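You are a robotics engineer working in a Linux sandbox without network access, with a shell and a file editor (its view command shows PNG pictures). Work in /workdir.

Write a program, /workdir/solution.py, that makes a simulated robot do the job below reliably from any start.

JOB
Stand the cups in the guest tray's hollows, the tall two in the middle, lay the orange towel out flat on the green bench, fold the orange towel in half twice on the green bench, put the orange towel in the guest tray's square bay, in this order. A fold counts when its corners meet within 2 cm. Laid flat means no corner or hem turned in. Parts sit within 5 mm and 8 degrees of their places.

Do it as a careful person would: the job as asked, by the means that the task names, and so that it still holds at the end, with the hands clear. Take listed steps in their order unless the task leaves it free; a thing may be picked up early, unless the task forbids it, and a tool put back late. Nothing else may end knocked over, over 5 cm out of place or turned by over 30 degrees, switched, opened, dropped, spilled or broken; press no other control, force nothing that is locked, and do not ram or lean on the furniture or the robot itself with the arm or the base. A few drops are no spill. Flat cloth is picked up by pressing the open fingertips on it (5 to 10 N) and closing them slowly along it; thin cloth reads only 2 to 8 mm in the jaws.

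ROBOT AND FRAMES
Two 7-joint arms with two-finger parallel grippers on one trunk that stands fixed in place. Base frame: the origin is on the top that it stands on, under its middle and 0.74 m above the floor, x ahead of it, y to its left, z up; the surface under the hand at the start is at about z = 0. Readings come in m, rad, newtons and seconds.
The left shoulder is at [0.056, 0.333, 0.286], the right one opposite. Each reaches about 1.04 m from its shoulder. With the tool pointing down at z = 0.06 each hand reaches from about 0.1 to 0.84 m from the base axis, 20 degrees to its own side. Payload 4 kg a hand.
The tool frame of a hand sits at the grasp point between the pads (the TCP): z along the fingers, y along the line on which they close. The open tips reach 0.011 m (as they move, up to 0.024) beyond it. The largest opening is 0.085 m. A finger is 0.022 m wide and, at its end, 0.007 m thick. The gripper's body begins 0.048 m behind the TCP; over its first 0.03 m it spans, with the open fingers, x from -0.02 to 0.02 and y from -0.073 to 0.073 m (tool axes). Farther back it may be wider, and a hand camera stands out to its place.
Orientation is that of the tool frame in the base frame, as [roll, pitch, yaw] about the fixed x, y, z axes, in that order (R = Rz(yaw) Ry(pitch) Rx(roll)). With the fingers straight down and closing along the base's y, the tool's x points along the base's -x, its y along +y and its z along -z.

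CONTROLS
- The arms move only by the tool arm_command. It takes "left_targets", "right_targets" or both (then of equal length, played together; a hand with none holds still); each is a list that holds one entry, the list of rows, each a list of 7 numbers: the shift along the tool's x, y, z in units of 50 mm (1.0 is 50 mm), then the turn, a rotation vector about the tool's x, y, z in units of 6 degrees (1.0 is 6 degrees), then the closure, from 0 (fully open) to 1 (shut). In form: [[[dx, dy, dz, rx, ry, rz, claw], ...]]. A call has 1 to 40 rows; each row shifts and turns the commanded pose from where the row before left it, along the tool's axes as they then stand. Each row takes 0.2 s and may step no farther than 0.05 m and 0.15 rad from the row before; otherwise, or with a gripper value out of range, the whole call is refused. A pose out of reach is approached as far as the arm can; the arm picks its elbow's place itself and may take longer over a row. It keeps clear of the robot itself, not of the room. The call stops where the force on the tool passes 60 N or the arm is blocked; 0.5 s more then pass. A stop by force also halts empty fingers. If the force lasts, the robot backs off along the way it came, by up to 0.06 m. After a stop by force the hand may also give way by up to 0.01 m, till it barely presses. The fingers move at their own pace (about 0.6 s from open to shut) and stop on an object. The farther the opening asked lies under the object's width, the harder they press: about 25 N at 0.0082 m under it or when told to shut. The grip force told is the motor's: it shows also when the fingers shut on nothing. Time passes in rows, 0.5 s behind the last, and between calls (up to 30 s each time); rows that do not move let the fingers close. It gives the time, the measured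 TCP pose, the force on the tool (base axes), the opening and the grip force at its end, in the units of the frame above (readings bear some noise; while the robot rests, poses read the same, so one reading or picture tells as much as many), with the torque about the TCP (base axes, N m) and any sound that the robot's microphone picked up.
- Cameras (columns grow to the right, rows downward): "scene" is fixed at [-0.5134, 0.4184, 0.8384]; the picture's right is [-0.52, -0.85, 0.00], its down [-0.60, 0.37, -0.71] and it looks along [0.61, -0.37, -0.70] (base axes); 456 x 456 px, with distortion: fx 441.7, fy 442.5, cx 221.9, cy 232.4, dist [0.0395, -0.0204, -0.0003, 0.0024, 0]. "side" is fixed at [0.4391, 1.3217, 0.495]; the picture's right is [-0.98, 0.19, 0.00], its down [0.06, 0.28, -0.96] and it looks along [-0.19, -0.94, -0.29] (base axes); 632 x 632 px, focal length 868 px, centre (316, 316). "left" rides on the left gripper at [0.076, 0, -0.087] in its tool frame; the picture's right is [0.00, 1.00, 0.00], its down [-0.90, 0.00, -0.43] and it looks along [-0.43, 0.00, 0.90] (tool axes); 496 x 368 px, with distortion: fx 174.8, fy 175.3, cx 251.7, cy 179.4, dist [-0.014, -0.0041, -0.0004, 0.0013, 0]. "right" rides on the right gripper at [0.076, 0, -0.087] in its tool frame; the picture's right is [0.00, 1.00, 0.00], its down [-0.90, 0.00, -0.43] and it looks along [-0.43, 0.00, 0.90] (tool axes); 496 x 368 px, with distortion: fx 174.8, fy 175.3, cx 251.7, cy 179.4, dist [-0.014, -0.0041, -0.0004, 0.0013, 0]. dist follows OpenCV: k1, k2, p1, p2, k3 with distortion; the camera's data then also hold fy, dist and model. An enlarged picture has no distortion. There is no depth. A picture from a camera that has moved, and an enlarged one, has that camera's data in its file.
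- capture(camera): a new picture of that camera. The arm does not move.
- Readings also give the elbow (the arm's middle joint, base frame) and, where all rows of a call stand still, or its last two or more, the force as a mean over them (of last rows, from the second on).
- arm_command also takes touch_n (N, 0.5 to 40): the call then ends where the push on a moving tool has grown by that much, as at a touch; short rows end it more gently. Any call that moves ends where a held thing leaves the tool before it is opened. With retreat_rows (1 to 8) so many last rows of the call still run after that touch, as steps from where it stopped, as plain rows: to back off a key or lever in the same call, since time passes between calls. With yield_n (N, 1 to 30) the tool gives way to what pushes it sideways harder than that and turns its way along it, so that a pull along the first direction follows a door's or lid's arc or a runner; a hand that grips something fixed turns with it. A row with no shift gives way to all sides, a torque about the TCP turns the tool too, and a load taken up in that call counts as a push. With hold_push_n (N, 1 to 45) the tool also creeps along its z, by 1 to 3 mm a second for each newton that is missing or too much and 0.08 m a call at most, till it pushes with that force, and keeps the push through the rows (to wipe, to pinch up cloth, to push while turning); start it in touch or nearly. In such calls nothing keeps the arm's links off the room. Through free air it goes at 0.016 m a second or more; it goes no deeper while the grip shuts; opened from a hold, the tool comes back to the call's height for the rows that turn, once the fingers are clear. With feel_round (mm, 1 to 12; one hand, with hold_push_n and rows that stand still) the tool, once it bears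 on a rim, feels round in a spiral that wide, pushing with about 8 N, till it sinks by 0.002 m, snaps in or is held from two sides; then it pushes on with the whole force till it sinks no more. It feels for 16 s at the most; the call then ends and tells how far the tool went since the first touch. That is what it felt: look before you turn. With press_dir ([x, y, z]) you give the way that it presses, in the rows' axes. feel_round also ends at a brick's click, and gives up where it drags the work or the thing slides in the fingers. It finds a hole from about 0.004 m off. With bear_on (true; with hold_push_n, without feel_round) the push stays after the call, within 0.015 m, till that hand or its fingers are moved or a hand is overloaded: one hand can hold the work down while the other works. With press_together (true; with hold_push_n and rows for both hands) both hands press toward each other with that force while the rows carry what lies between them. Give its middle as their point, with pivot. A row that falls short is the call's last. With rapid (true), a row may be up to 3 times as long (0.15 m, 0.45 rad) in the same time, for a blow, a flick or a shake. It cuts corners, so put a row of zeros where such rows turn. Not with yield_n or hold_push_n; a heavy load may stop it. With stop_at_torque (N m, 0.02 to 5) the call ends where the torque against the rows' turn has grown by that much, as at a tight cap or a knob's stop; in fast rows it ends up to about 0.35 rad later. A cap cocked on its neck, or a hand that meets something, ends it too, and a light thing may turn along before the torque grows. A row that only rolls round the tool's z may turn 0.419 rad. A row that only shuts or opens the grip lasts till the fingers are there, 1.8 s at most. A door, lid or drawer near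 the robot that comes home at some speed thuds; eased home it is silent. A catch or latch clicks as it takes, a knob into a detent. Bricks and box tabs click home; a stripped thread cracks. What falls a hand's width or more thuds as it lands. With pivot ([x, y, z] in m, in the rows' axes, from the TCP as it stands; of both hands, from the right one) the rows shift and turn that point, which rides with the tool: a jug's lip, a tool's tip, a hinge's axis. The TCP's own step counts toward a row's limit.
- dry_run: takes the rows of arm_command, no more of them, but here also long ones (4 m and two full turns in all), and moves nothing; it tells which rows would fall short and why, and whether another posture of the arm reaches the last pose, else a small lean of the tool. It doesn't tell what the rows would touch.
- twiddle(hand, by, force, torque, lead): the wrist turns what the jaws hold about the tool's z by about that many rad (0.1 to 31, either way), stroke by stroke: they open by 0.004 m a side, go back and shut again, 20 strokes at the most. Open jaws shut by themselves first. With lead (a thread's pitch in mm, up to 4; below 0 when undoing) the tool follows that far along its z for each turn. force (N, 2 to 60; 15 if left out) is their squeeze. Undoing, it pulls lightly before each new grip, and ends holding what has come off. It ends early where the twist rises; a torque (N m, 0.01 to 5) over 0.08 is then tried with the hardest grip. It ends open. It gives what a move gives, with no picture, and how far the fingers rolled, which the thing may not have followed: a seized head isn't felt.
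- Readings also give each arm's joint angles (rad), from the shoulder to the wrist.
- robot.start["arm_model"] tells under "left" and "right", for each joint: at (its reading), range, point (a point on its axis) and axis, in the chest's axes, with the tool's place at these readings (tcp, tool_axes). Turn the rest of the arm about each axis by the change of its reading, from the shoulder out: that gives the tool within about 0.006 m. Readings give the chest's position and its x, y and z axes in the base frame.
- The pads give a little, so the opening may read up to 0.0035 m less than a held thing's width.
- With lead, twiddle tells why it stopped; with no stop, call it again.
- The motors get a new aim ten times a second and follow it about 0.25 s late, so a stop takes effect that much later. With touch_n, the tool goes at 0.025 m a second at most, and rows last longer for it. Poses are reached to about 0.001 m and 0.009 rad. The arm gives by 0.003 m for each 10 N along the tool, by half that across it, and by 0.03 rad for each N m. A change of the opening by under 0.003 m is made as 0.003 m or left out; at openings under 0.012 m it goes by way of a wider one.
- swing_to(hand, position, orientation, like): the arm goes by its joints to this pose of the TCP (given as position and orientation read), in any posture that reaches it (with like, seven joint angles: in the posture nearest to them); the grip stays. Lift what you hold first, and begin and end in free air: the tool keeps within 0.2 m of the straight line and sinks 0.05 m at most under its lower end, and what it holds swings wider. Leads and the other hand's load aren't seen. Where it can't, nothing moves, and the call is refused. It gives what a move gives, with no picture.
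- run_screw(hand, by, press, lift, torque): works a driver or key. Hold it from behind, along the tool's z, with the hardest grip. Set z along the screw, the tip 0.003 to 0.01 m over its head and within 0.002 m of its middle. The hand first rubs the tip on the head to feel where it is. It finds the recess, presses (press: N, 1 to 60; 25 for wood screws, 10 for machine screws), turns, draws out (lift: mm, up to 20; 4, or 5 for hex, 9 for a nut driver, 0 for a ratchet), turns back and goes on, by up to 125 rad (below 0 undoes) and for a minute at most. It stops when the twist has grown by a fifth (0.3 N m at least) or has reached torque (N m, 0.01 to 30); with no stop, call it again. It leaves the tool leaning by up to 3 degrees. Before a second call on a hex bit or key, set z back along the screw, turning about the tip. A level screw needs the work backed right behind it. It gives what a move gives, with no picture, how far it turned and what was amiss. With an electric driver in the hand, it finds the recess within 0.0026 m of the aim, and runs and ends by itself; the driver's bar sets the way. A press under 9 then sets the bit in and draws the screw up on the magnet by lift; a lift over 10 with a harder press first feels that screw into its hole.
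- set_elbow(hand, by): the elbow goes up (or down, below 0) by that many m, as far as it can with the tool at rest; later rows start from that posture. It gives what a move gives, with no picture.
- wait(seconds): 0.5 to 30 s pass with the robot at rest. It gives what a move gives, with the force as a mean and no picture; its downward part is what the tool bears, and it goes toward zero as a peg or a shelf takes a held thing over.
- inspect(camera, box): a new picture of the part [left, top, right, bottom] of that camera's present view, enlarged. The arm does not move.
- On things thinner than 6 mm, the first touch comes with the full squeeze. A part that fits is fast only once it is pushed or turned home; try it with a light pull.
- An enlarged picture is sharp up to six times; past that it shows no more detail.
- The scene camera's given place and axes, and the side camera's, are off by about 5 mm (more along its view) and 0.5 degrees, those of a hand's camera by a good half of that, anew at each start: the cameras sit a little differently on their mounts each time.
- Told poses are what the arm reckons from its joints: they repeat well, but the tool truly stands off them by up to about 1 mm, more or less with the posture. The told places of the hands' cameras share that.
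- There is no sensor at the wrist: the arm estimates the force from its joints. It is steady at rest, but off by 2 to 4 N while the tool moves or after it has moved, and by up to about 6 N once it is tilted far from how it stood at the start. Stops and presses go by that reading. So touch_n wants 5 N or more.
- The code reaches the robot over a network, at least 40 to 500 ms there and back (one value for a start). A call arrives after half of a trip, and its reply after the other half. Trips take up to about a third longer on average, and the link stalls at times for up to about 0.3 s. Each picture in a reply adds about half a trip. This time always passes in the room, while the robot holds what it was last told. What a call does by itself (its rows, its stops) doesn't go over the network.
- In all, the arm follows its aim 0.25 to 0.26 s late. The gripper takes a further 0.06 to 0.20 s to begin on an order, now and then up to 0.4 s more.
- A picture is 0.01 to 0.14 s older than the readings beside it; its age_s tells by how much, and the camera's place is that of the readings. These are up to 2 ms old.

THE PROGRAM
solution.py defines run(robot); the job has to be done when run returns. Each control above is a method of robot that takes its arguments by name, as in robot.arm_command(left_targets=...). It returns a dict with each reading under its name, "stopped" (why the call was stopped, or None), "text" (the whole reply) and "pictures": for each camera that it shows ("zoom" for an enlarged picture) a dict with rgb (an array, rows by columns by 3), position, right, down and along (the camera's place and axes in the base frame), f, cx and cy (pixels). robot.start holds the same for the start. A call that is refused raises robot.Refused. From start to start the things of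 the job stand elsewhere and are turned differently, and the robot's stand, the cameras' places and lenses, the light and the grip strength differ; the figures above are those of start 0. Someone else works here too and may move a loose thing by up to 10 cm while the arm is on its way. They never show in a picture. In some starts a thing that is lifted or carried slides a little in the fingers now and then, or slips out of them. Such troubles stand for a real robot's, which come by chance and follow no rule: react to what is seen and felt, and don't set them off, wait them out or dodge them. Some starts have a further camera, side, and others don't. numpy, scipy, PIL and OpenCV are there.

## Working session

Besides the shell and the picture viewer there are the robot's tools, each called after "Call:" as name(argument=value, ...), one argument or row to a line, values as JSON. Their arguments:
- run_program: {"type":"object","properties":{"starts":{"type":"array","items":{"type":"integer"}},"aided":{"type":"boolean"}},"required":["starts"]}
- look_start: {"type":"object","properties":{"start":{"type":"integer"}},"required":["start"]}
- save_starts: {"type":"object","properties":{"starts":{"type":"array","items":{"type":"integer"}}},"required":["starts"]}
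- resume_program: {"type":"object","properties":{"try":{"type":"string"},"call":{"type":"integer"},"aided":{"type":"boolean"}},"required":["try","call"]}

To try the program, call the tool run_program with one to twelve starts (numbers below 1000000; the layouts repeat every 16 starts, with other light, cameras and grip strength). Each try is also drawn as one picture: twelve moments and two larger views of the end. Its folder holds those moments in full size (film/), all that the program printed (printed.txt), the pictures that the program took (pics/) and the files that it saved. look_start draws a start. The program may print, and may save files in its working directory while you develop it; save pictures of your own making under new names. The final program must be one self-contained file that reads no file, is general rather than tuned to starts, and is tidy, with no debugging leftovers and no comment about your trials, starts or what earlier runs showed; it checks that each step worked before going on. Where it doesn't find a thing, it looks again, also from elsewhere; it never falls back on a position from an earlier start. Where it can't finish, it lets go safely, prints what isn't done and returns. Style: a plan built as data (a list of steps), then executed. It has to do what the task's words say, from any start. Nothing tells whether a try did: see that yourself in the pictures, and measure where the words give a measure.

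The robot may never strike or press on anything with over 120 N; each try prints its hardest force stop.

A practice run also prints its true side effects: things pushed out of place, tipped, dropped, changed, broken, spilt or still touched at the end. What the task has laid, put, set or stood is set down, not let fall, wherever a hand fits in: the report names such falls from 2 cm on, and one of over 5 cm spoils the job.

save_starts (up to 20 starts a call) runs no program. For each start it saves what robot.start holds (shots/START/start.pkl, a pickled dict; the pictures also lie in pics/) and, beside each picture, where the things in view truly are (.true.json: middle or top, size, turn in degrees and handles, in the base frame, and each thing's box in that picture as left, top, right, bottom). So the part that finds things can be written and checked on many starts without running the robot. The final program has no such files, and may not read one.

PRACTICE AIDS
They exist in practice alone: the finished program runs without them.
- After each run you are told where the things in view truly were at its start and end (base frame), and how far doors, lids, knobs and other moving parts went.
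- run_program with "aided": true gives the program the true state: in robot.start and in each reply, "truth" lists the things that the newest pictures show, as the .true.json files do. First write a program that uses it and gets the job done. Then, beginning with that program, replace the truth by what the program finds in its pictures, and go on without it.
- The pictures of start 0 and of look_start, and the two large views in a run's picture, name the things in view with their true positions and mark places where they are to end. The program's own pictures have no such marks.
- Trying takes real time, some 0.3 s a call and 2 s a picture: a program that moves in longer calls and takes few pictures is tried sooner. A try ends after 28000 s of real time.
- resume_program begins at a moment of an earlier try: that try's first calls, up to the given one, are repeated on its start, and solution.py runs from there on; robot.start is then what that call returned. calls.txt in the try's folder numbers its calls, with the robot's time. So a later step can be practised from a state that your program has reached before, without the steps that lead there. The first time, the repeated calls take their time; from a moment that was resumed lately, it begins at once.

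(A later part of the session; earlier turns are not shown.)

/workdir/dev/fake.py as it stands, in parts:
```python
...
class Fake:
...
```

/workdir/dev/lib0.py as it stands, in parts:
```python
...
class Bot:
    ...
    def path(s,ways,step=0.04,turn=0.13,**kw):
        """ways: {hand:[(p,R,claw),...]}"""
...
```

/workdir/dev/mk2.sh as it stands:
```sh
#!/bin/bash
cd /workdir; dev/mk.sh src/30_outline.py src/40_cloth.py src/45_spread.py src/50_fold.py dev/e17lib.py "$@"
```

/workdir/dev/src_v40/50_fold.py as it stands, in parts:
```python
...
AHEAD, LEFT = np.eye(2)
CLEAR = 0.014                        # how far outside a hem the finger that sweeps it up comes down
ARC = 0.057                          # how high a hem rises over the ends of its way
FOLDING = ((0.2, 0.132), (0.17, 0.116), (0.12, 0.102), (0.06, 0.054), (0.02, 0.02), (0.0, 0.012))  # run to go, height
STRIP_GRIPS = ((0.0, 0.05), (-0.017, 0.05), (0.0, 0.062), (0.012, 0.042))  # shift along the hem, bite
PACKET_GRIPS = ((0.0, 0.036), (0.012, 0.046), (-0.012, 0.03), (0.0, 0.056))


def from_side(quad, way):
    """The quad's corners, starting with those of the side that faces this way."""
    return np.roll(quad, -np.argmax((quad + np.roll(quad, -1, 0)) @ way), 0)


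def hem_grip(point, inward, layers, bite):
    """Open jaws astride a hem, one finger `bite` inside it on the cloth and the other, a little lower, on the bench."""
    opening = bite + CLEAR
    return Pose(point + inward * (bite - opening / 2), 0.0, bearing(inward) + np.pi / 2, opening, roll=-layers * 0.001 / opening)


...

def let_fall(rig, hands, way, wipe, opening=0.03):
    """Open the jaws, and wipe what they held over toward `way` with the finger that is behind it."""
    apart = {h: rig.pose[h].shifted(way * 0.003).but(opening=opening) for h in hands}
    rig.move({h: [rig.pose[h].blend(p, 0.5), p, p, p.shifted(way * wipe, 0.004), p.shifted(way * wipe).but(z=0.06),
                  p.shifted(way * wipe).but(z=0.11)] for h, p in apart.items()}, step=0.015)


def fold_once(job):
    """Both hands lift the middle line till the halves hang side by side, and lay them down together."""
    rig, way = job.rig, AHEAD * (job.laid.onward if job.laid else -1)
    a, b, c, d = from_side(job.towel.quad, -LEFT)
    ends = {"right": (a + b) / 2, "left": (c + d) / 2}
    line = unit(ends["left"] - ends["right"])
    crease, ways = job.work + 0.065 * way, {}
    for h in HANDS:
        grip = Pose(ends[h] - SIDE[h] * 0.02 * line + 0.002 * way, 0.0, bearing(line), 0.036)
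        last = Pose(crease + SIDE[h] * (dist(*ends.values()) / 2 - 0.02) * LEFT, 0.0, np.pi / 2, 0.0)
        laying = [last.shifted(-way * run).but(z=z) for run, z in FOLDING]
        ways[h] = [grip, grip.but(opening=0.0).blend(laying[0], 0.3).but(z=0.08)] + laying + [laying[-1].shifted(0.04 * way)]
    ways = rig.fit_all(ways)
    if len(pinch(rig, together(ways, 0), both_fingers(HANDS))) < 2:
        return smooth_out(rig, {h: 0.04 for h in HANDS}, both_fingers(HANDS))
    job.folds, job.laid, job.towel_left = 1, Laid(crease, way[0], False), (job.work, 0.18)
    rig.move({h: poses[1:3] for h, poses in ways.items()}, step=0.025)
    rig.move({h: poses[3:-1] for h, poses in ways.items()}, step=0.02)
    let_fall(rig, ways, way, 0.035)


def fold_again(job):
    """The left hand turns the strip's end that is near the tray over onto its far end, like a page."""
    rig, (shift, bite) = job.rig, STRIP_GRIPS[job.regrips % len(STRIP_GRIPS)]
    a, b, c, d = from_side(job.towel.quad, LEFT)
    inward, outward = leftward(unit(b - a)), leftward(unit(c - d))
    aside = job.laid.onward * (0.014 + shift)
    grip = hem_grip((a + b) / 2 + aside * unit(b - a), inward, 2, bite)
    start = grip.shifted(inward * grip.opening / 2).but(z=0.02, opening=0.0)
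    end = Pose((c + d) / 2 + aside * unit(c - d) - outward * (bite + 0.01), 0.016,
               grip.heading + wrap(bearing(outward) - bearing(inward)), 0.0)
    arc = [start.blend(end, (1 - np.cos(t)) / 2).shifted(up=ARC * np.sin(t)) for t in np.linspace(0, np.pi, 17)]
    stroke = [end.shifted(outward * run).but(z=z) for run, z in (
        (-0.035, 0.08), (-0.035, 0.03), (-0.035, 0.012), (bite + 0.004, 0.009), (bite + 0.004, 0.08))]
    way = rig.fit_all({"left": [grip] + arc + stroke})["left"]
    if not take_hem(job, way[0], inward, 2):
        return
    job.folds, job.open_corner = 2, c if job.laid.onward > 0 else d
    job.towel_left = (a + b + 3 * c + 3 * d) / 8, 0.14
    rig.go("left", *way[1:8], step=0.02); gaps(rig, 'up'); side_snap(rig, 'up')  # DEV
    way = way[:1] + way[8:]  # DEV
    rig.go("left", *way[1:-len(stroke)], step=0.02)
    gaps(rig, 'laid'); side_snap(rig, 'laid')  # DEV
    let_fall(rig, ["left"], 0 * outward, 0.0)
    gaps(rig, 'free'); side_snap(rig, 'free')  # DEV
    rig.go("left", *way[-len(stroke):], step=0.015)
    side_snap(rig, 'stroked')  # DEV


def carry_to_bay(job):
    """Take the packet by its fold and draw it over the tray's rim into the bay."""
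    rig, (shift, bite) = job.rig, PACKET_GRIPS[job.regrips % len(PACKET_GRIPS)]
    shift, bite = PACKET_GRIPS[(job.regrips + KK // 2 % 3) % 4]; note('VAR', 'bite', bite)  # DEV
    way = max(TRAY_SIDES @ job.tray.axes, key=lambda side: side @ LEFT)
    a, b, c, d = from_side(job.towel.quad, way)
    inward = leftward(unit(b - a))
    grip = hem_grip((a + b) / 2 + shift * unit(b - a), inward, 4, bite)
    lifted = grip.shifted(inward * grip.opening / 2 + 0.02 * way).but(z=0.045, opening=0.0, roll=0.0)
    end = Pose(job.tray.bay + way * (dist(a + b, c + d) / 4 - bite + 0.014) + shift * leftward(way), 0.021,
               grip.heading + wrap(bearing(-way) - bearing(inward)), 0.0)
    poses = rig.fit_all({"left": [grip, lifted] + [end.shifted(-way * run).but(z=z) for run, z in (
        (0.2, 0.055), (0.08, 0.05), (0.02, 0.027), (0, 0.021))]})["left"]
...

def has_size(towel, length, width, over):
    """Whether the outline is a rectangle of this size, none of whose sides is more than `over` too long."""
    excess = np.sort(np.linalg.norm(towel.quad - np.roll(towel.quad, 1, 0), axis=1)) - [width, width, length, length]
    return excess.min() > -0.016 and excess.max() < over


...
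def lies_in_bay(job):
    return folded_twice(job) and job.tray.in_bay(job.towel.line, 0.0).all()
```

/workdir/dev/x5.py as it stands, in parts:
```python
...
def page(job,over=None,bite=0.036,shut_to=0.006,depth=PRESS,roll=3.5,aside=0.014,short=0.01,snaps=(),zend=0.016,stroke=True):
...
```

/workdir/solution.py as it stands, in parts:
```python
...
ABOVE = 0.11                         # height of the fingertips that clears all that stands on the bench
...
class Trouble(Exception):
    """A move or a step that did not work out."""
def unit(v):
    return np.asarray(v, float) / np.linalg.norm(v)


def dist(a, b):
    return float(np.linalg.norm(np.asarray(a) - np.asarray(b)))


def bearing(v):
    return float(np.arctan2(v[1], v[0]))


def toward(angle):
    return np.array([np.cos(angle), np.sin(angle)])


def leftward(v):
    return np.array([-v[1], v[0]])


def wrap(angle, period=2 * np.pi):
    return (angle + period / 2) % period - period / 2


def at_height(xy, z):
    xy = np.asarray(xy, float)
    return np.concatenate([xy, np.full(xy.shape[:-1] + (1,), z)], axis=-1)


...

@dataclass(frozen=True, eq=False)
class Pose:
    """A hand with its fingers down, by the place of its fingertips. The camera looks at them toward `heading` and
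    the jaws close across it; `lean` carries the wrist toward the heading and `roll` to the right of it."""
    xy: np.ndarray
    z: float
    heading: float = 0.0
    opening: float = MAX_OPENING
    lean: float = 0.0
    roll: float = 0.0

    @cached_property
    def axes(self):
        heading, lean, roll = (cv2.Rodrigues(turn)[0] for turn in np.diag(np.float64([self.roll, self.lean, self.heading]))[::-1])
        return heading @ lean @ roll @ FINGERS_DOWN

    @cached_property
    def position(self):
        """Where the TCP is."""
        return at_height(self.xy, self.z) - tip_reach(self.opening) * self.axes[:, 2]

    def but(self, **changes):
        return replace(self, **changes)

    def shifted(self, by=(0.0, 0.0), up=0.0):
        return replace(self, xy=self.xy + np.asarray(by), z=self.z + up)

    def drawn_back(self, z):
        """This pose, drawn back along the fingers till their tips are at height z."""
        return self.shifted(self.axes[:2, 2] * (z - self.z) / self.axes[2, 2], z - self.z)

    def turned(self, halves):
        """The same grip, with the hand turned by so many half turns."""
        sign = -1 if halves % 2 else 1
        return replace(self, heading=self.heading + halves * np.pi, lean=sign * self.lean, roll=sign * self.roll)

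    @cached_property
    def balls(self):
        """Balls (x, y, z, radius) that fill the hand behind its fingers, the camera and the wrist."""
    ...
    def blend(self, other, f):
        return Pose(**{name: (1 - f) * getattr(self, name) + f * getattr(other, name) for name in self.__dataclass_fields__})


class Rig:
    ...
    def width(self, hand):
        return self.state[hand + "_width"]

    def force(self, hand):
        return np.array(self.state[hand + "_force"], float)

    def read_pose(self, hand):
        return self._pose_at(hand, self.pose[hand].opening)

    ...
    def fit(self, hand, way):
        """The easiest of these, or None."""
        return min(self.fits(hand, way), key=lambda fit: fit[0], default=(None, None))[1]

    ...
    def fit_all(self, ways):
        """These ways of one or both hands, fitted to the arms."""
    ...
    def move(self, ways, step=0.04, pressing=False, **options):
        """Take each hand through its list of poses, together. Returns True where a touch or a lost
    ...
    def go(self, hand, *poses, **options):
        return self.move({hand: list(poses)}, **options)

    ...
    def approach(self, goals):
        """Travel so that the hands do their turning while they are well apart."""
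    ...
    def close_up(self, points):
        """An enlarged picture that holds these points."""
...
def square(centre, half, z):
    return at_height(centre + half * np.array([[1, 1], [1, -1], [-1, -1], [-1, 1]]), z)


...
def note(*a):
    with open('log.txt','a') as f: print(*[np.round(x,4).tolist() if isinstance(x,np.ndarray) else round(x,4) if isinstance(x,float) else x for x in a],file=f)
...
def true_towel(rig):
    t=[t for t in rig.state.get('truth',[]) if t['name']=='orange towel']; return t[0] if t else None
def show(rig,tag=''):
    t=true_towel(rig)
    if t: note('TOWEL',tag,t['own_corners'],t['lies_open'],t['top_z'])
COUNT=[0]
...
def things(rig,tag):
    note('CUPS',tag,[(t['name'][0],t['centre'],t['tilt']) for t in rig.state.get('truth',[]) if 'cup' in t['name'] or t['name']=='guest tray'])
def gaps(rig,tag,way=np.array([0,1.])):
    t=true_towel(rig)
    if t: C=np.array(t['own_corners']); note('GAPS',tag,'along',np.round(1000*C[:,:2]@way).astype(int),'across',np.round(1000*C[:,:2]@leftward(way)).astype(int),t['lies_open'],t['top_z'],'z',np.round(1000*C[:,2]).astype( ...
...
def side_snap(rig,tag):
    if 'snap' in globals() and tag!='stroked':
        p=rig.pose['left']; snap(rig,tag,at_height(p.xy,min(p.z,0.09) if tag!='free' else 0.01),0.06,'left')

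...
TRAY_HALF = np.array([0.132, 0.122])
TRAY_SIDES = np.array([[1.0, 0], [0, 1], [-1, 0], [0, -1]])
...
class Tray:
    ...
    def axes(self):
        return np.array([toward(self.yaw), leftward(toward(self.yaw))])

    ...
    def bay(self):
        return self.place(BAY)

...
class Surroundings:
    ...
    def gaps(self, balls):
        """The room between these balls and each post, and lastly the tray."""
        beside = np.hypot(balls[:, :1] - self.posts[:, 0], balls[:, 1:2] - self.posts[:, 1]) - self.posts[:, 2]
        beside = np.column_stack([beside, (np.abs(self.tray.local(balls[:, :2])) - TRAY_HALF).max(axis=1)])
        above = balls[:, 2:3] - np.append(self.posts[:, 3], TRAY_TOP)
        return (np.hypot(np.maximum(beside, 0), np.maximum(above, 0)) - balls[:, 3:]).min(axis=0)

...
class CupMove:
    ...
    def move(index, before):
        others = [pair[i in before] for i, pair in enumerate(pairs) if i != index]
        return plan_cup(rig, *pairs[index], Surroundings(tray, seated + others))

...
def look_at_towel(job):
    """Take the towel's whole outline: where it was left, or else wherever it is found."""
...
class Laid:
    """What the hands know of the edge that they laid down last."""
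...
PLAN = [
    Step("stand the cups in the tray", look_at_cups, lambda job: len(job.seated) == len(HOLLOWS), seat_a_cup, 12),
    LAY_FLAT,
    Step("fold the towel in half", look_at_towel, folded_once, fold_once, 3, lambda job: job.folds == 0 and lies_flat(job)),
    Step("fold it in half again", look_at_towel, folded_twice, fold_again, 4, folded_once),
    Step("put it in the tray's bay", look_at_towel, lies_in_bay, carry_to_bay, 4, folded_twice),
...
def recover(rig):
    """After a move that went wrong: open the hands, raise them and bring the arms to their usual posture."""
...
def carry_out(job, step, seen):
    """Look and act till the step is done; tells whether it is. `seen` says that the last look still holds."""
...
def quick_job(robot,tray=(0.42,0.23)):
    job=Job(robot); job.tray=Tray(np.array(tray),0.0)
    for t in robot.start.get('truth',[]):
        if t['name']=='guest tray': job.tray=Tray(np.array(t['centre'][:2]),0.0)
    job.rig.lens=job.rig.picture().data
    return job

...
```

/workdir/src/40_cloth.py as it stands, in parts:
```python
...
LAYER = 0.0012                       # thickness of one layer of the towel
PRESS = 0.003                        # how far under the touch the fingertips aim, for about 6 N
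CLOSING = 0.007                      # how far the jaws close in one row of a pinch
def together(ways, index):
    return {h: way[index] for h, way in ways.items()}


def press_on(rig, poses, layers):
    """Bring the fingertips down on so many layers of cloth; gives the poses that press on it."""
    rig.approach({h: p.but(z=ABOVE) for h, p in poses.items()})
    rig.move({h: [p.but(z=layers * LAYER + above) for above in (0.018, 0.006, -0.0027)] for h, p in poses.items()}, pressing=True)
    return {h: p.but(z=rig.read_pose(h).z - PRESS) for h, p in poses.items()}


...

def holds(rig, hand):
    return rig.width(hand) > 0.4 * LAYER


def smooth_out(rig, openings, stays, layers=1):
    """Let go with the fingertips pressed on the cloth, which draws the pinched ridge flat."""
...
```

```bash
cd /workdir; python3 - <<'E'
s=open('src/40_cloth.py').read()
old=s[s.index("def press_on"):s.index("def holds")]
new='''def press_on(rig, poses, height, depth=PRESS):
    """Bring the fingertips down on cloth that they touch at about this height; gives the poses that press on it."""
    rig.approach({h: p.but(z=ABOVE) for h, p in poses.items()})
    rig.move({h: [p.but(z=height + above) for above in (0.018, 0.006, -0.0027)] for h, p in poses.items()}, pressing=True)
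    return {h: p.but(z=rig.read_pose(h).z - depth) for h, p in poses.items()}


def pinch(rig, grips, stays):
    """Press the open fingertips on the cloth and close them along it; gives the hands that then hold it.
    `stays` points to the finger that stays in place, or is zero where both move."""
    rows = round(max(p.opening for p in grips.values()) / CLOSING)
    ways = {}
    for h, start in press_on(rig, grips, LAYER).items():
        shut = start.shifted(stays[h] * start.opening / 2).but(opening=0.0)
        ways[h] = [start.blend(shut, f) for f in np.linspace(0, 1, rows + 1)] + [shut.shifted(up=up) for up in (PRESS, 0.005, 0.01, 0.025)]
    rig.move(ways)
    note('HELD', [rig.width(h) for h in grips]); show(rig, 'pinched')  # DEV
    return [h for h in grips if holds(rig, h)]


'''
s=s.replace(old,new); open('src/40_cloth.py','w').write(s)

s=open('src/50_fold.py').read()
old=s[s.index("def hem_grip"):s.index("def let_fall")]
new='''@dataclass
class Sweep:
    """A grip on the border of a stack of layers. One finger pins the stack, `bite` inside its border; the other comes
    down outside it, lower by `step`, and sweeps the border up against the first."""
    border: np.ndarray
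    inward: np.ndarray
    bite: float
    step: float

    @property
    def pin(self):
        return self.border + self.bite * self.inward

    @property
    def start(self):
        return self.pose(bearing(self.inward) + np.pi / 2, self.bite + CLEAR, 0.0)

    def pose(self, heading, opening, z):
        """The hand with its pinning finger at height z."""
        roll = self.step / (max(opening, 0.016) + 0.007)
        return Pose(self.pin - self.inward * opening / 2, z - roll * opening / 2, heading, opening,
                    roll=roll * (leftward(toward(heading)) @ self.inward))

    def take(self, rig, start, thickness, depth):
        """Do it with the left hand from this start, and tell whether the jaws hold cloth."""
        low = press_on(rig, {"left": start}, thickness - self.step / 2, depth)["left"]
        note('TOUCH', low.z + depth + self.step / 2, start.roll, rig.read_pose("left").roll, rig.force("left"))  # DEV
        z = low.z + abs(start.roll) * start.opening / 2
        closing = [self.pose(start.heading, opening, z).but(lean=start.lean)
                   for opening in np.linspace(start.opening, 0, round(start.opening / 0.004) + 1)]
        rig.go("left", *closing, closing[-1], closing[-1].shifted(up=depth), closing[-1].shifted(up=depth + 0.004))
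        note('HELD', [rig.width("left")]); gaps(rig, 'pinched'); side_snap(rig, 'pinched')  # DEV
        if not holds(rig, "left"):
            smooth_out(rig, {"left": start.opening}, {"left": self.inward})
        return rig.pose["left"].opening == 0


'''
s=s.replace(old,new)
old=s[s.index("def fold_again"):s.index("def has_size")]
new='''def fold_again(job):
    """The left hand turns the strip's end that is near the tray over onto its far end, like a page."""
    rig, bite = job.rig, (0.042, 0.05)[KK % 2]
    note('VAR', bite)  # DEV
    a, b, c, d = from_side(job.towel.quad, LEFT)
    outward, aside = leftward(unit(c - d)), job.laid.onward * 0.014
    sweep = Sweep((a + b) / 2 + aside * unit(b - a), leftward(unit(b - a)), bite, LAYER)
    start = Pose(sweep.pin, 0.02, sweep.start.heading, 0.0)
    end = Pose((c + d) / 2 + aside * unit(c - d) - outward * (bite + 0.008), 0.016,
               start.heading + wrap(bearing(outward) - bearing(sweep.inward)), 0.0)
    arc = [start.blend(end, (1 - np.cos(t)) / 2).shifted(up=ARC * np.sin(t)) for t in np.linspace(0, np.pi, 17)]
    stroke = [end.shifted(outward * run).but(z=z) for run, z in (
        (-0.035, 0.08), (-0.035, 0.03), (-0.035, 0.012), (bite + 0.004, 0.009), (bite + 0.004, 0.08))]
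    way = rig.fit_all({"left": [sweep.start] + arc + stroke})["left"]
    if not sweep.take(rig, way[0], 1.3 * LAYER, 0.0045):
        return
    job.folds, job.open_corner = 2, c if job.laid.onward > 0 else d
    job.towel_left = (a + b + 3 * c + 3 * d) / 8, 0.14
    rig.go("left", *way[1:8], step=0.02); gaps(rig, 'up'); side_snap(rig, 'up')  # DEV
    way = way[:1] + way[8:]  # DEV
    rig.go("left", *way[1:-len(stroke)], step=0.02)
    gaps(rig, 'laid')  # DEV
    let_fall(rig, ["left"], 0 * outward, 0.0)
    gaps(rig, 'free')  # DEV
    rig.go("left", *way[-len(stroke):], step=0.015)


def carry_to_bay(job):
    """Take the packet by its fold and draw it over the tray's rim into the bay."""
    rig, bite = job.rig, 0.04
    way = max(TRAY_SIDES @ job.tray.axes, key=lambda side: side @ LEFT)
    a, b, c, d = from_side(job.towel.quad, way)
    sweep = Sweep((a + b) / 2, leftward(unit(b - a)), bite, 2 * LAYER)
    lifted = Pose(sweep.pin + 0.02 * way, 0.02, sweep.start.heading, 0.0)
    end = Pose(job.tray.bay + way * (dist(a + b, c + d) / 4 - bite + 0.012), 0.018,
               lifted.heading + wrap(bearing(-way) - bearing(sweep.inward)), 0.0)
    rim = (end.xy - job.tray.centre) @ way + TRAY_HALF[1]
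    over = (0.05, 0.036)[KK // 2 % 2]
    note('VAR', over)  # DEV
    poses = rig.fit_all({"left": [sweep.start, lifted] + [end.shifted(-way * run).but(z=z) for run, z in (
        (rim + 0.045, over), (rim - 0.03, over), (0.04, 0.03), (0, 0.018))]})["left"]
    if not sweep.take(rig, poses[0], 2.7 * LAYER, PRESS):
        return
    job.towel_left = job.tray.bay, 0.14
    rig.go("left", *poses[1:3], step=0.015); gaps(rig, 'lifted')  # DEV
    poses = poses[:1] + poses[3:]  # DEV
    rig.go("left", *poses[1:], step=0.015)
    gaps(rig, 'laid')  # DEV
    let_fall(rig, ["left"], way, bite, 0.026)


def corner_view(job, corner, z):
    """An enlarged picture of this corner of the folded towel, from aslant and outside."""
    rig, outward = job.rig, unit(corner - job.towel.centre)
    rig.approach(together(rig.fit_facing("left", Pose(corner + 0.06 * outward, 0.06, bearing(-outward))), 0))
    return rig.close_up(square(corner - 0.02 * outward, 0.05, z))


'''
s=s.replace(old,new)
s=s.replace('''STRIP_GRIPS = ((0.0, 0.05), (-0.017, 0.05), (0.0, 0.062), (0.012, 0.042))  # shift along the hem, bite
PACKET_GRIPS = ((0.0, 0.036), (0.012, 0.046), (-0.012, 0.03), (0.0, 0.056))
''','')
s=s.replace("line + 0.002 * way, 0.0","line, 0.0")
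s=s.replace('''    rig.approach(together(rig.fit_facing("left", Pose(corner + 0.06 * outward, 0.06, bearing(-outward))), 0))
''','''    pose = Pose(corner + 0.06 * outward, 0.06, bearing(-outward))
    fits = [fit for fit in rig.fits("left", [pose]) if toward(fit[1][0].heading) @ outward < 0]
    if not fits:
        raise Trouble("the camera does not get to the towel's corner")
    rig.approach({"left": min(fits, key=lambda fit: fit[0])[1][0]})
''')
open('src/50_fold.py','w').write(s)
E
cat > dev/x9.py <<'E'

def cview(job,tag,z):
    c=from_side(job.towel.quad,-LEFT)[:2]; c=c[np.argmin(c[:,0]*job.laid.onward)]
    try: P=corner_view(job,c,z)
    except Trouble as e: return note('TROUBLE',e)
    COUNT[0]+=1; d=dict(P.data); d['truth']=true_towel(job.rig); d['quad']=job.towel.quad; d['line']=job.towel.line; d['corner']=c; d['z']=z; d['used']=(P.position,P.axes)
    pickle.dump(d,open(f'c{COUNT[0]:02d}_{tag}.pkl','wb')); cv2.imwrite(f'p{COUNT[0]:02d}_s-{tag}.png',np.asarray(P.data['rgb'])[...,::-1])
def flat_job(robot):
    job=quick_job(robot); job.towel_left=(job.work,0.2); look_at_towel(job); return job
def to_fold1(robot,tries=7):
    job=quick_job(robot); recover(job.rig)
    if carry_out(job,replace(PLAN[1],tries=tries),False) or job.towel.area>0.07:
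        fold_once(job); look_at_towel(job)
        if job.folds==1: return job
def rest(job):
    fold_again(job); look_at_towel(job); cview(job,'fold2',0.004)
    carry_to_bay(job); look_at_towel(job); cview(job,'bay',0.01); things(job.rig,'end')
E
dev/v.sh dev/x9.py "job=to_fold1(robot)
if job: rest(job)"
cat > dev/fk6.py <<'E'
import sys,os,glob; sys.path[:0]=['/workdir','/workdir/dev']; os.chdir('/workdir/tmp')
import solution as S,fake,numpy as np
S.snap=lambda *a,**k:None
for k,on in ((10,-1),(0,1)):
    open('log.txt','w').close()
    V=lambda t:sorted(glob.glob(f'/workdir/runs/030_start{k}/v*_{t}.pkl'))
    job=S.quick_job(fake.Fake(k,V('fold1')[:1]+V('fold2')[:1]*2+V('bay')[:1]*3)); job.folds=1; job.towel_left=job.work,0.18; job.laid=S.Laid(job.work,on,False)
    S.look_at_towel(job); S.rest(job)
    print(''.join(l[:110]+'\n' if len(l)>110 else l for l in open('log.txt') if not l.startswith(('TOWEL','GAPS')))[-3000:])
s=S.Sweep(np.array([0.4,0.0]),np.array([0,-1.]),0.042,0.0012)
for H in (s.start.heading,s.start.heading+np.pi):
    p=s.pose(H,0.056,0.0012); y=p.axes[:,1]; print([np.round(S.at_height(p.xy,p.z)+k*0.028*y,4) for k in (1,-1)],p.roll,s.start.turned(1).roll)
E
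python3 dev/fk6.py
```

```text
  t 3.9 arm | l [0.4643,0.2824,0.3324] F[0.0,0.0,0.0] w0.0853 g0.0 ez0.67 q[-0.6,0.4,-1.1,1.5,0.4,1.5,2.6] | r
  t 6.8 arm | l [0.45,-0.08,0.341] F[0.0,0.0,0.0] w0.085 g0.0 ez0.67 q[-0.6,0.4,-1.1,1.5,0.0,1.5,2.4] | r [0.3
SIZE [278, 136, 273, 136] [1, 2, 4, 1]
VAR 0.042
  t 9.7 arm | l [0.433,0.0444,0.1301] F[0.0,0.0,0.0] w0.056 g0.0 ez0.67 q[-0.6,0.4,-1.1,1.5,0.0,1.5,2.5] | r [
  t 11.2 arm | l [0.433,0.0444,0.0184] F[0.0,0.0,0.0] w0.056 g0.0 ez0.67 q[-0.6,0.4,-1.1,1.5,0.0,1.5,2.5] | r 
TOUCH -0.0011 -0.019 -0.019 [0.0, 0.0, 0.0]
  t 15.3 arm | l [0.433,0.0172,0.0266] F[0.0,0.0,0.0] w0.009 g0.0 ez0.67 q[-0.6,0.4,-1.1,1.5,0.0,1.5,2.4] | r 
HELD [0.009]
  t 17.2 arm | l [0.4325,-0.0404,0.0952] F[0.0,0.0,0.0] w0.009 g0.0 ez0.67 q[-0.6,0.4,-1.1,1.5,0.0,1.5,2.3] | 
  t 19.7 arm | l [0.4313,-0.1668,0.0398] F[0.0,0.0,0.0] w0.009 g0.0 ez0.67 q[-0.6,0.4,-1.1,1.5,0.0,1.5,2.2] | 
  t 22.4 arm | l [0.4313,-0.1668,0.1332] F[0.0,0.0,0.0] w0.03 g0.0 ez0.67 q[-0.6,0.4,-1.1,1.5,0.0,1.5,2.2] | r
  t 27.1 arm | l [0.4329,-0.2128,0.1038] F[0.0,0.0,0.0] w0.009 g0.0 ez0.67 q[-0.6,0.4,-1.1,1.5,0.0,1.5,2.1] | 
  t 29.8 arm | l [0.439,-0.1484,0.341] F[0.0,0.0,0.0] w0.085 g0.0 ez0.67 q[-0.6,0.4,-1.1,1.5,0.0,1.5,2.4] | r 
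SIZE [136, 139, 135, 137] [2, 1, 3, 2]
  t 35.9 arm | l [0.5271,-0.2556,0.0709] F[0.0,0.0,0.0] w0.085 g0.0 ez0.67 q[-0.6,0.4,-1.1,1.5,0.0,1.5,-0.1] |
VAR 0.05
  t 39.0 arm | l [0.4192,-0.0916,0.1305] F[0.0,0.0,0.0] w0.054 g0.0 ez0.67 q[-0.6,0.4,-1.1,1.5,0.0,1.5,-0.9] |
  t 40.5 arm | l [0.4192,-0.0916,0.0198] F[0.0,0.0,0.0] w0.054 g0.0 ez0.67 q[-0.6,0.4,-1.1,1.5,0.0,1.5,-0.9] |
TOUCH 0.0005 0.0393 0.0393 [0.0, 0.0, 0.0]
  t 44.6 arm | l [0.4192,-0.1169,0.0281] F[0.0,0.0,0.0] w0.009 g0.0 ez0.67 q[-0.6,0.4,-1.1,1.5,0.0,1.5,-0.9] |
HELD [0.009]
  t 47.9 arm | l [0.452,0.063,0.0738] F[0.0,0.0,0.0] w0.009 g0.0 ez0.67 q[-0.6,0.4,-1.1,1.5,0.0,1.5,-0.6] | r 
  t 51.4 arm | l [0.452,0.2698,0.0418] F[0.0,0.0,0.0] w0.009 g0.0 ez0.67 q[-0.6,0.4,-1.1,1.5,0.0,1.5,-0.2] | r
  t 54.5 arm | l [0.452,0.3128,0.1334] F[0.0,0.0,0.0] w0.026000000000000002 g0.0 ez0.67 q[-0.6,0.4,-1.1,1.5,0.
  t 60.4 arm | l [0.472,0.23,0.341] F[0.0,0.0,0.0] w0.085 g0.0 ez0.67 q[-0.6,0.4,-1.1,1.5,0.0,1.5,2.4] | r [0.
SIZE [137, 138, 144, 137] [2, 1, 6, 1]
BAY [3, 2] [5, -1] 3
  t 65.5 arm | l [0.5752,0.1252,0.071] F[0.0,0.0,0.0] w0.085 g0.0 ez0.67 q[-0.6,0.4,-1.1,1.5,0.0,1.5,0.3] | r 
CUPS end []

  t 2.9 arm | l [0.4353,0.3256,0.2514] F[0.0,0.0,0.0] w0.085 g0.0 ez0.63 q[-0.9,0.6,-1.4,1.8,0.6,1.3,2.5] | r 
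  t 6.4 arm | l [0.45,-0.08,0.341] F[0.0,0.0,0.0] w0.085 g0.0 ez0.63 q[-0.9,0.6,-1.4,1.8,0.0,1.3,2.4] | r [0.3
SIZE [278, 139, 273, 139] [9, 1, 1, 7]
VAR 0.042
  t 9.3 arm | l [0.4293,0.044,0.1301] F[0.0,0.0,0.0] w0.056 g0.0 ez0.63 q[-0.9,0.6,-1.4,1.8,0.0,1.3,2.5] | r [
  t 10.8 arm | l [0.4293,0.044,0.0184] F[0.0,0.0,0.0] w0.056 g0.0 ez0.63 q[-0.9,0.6,-1.4,1.8,0.0,1.3,2.5] | r 
TOUCH -0.0011 -0.019 -0.019 [0.0, 0.0, 0.0]
  t 14.9 arm | l [0.4289,0.0169,0.0266] F[0.0,0.0,0.0] w0.009 g0.0 ez0.63 q[-0.9,0.6,-1.4,1.8,0.0,1.3,2.5] | r
HELD [0.009]
  t 16.8 arm | l [0.4288,-0.0411,0.0952] F[0.0,0.0,0.0] w0.009 g0.0 ez0.63 q[-0.9,0.6,-1.4,1.8,0.0,1.3,2.4] | 
  t 19.3 arm | l [0.4284,-0.1683,0.0398] F[0.0,0.0,0.0] w0.009 g0.0 ez0.63 q[-0.9,0.6,-1.4,1.8,0.0,1.3,2.2] | 
  t 22.0 arm | l [0.4284,-0.1683,0.1332] F[0.0,0.0,0.0] w0.03 g0.0 ez0.63 q[-0.9,0.6,-1.4,1.8,0.0,1.3,2.2] | r
  t 26.7 arm | l [0.4294,-0.2142,0.1038] F[0.0,0.0,0.0] w0.009 g0.0 ez0.63 q[-0.9,0.6,-1.4,1.8,0.0,1.3,2.1] | 
  t 29.4 arm | l [0.4561,-0.1403,0.341] F[0.0,0.0,0.0] w0.085 g0.0 ez0.63 q[-0.9,0.6,-1.4,1.8,0.0,1.3,2.4] | r
SIZE [139, 134, 139, 138] [4, 2, 4, 2]
  t 32.5 arm | l [0.3316,-0.2582,0.071] F[0.0,0.0,0.0] w0.085 g0.0 ez0.63 q[-0.9,0.6,-1.4,1.8,0.0,1.3,1.2] | r
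VAR 0.05
  t 35.6 arm | l [0.4425,-0.0952,0.1305] F[0.0,0.0,0.0] w0.054 g0.0 ez0.63 q[-0.9,0.6,-1.4,1.8,0.0,1.3,2.3] | 
  t 37.1 arm | l [0.4425,-0.0952,0.0198] F[0.0,0.0,0.0] w0.054 g0.0 ez0.63 q[-0.9,0.6,-1.4,1.8,0.0,1.3,2.3] | 
TOUCH 0.0005 -0.0393 -0.0393 [0.0, 0.0, 0.0]
  t 41.2 arm | l [0.4424,-0.1205,0.0281] F[0.0,0.0,0.0] w0.009 g0.0 ez0.63 q[-0.9,0.6,-1.4,1.8,0.0,1.3,2.3] | 
HELD [0.009]
  t 44.5 arm | l [0.452,0.063,0.0738] F[0.0,0.0,0.0] w0.009 g0.0 ez0.63 q[-0.9,0.6,-1.4,1.8,0.0,1.3,2.5] | r [
  t 48.0 arm | l [0.452,0.2699,0.0418] F[0.0,0.0,0.0] w0.009 g0.0 ez0.63 q[-0.9,0.6,-1.4,1.8,0.0,1.3,3.0] | r 
  t 51.1 arm | l [0.452,0.3129,0.1334] F[0.0,0.0,0.0] w0.026000000000000002 g0.0 ez0.63 q[-0.9,0.6,-1.4,1.8,0.
  t 54.0 arm | l [0.472,0.23,0.341] F[0.0,0.0,0.0] w0.085 g0.0 ez0.63 q[-0.9,0.6,-1.4,1.8,0.0,1.3,2.4] | r [0.
SIZE [138, 144, 140, 146] [6, 3, 4, 1]
BAY [7, 13] [1, 15] 6
  t 57.1 arm | l [0.3594,0.1209,0.071] F[0.0,0.0,0.0] w0.085 g0.0 ez0.63 q[-0.9,0.6,-1.4,1.8,0.0,1.3,1.6] | r 
CUPS end []

[array([4.0e-01, 1.4e-02, 1.0e-04]), array([ 0.4   , -0.042 ,  0.0012])] -0.019047619047619046 0.019047619047619046
[array([ 0.4   , -0.042 ,  0.0012]), array([4.0e-01, 1.4e-02, 1.0e-04])] 0.019047619047619046 0.019047619047619046
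```

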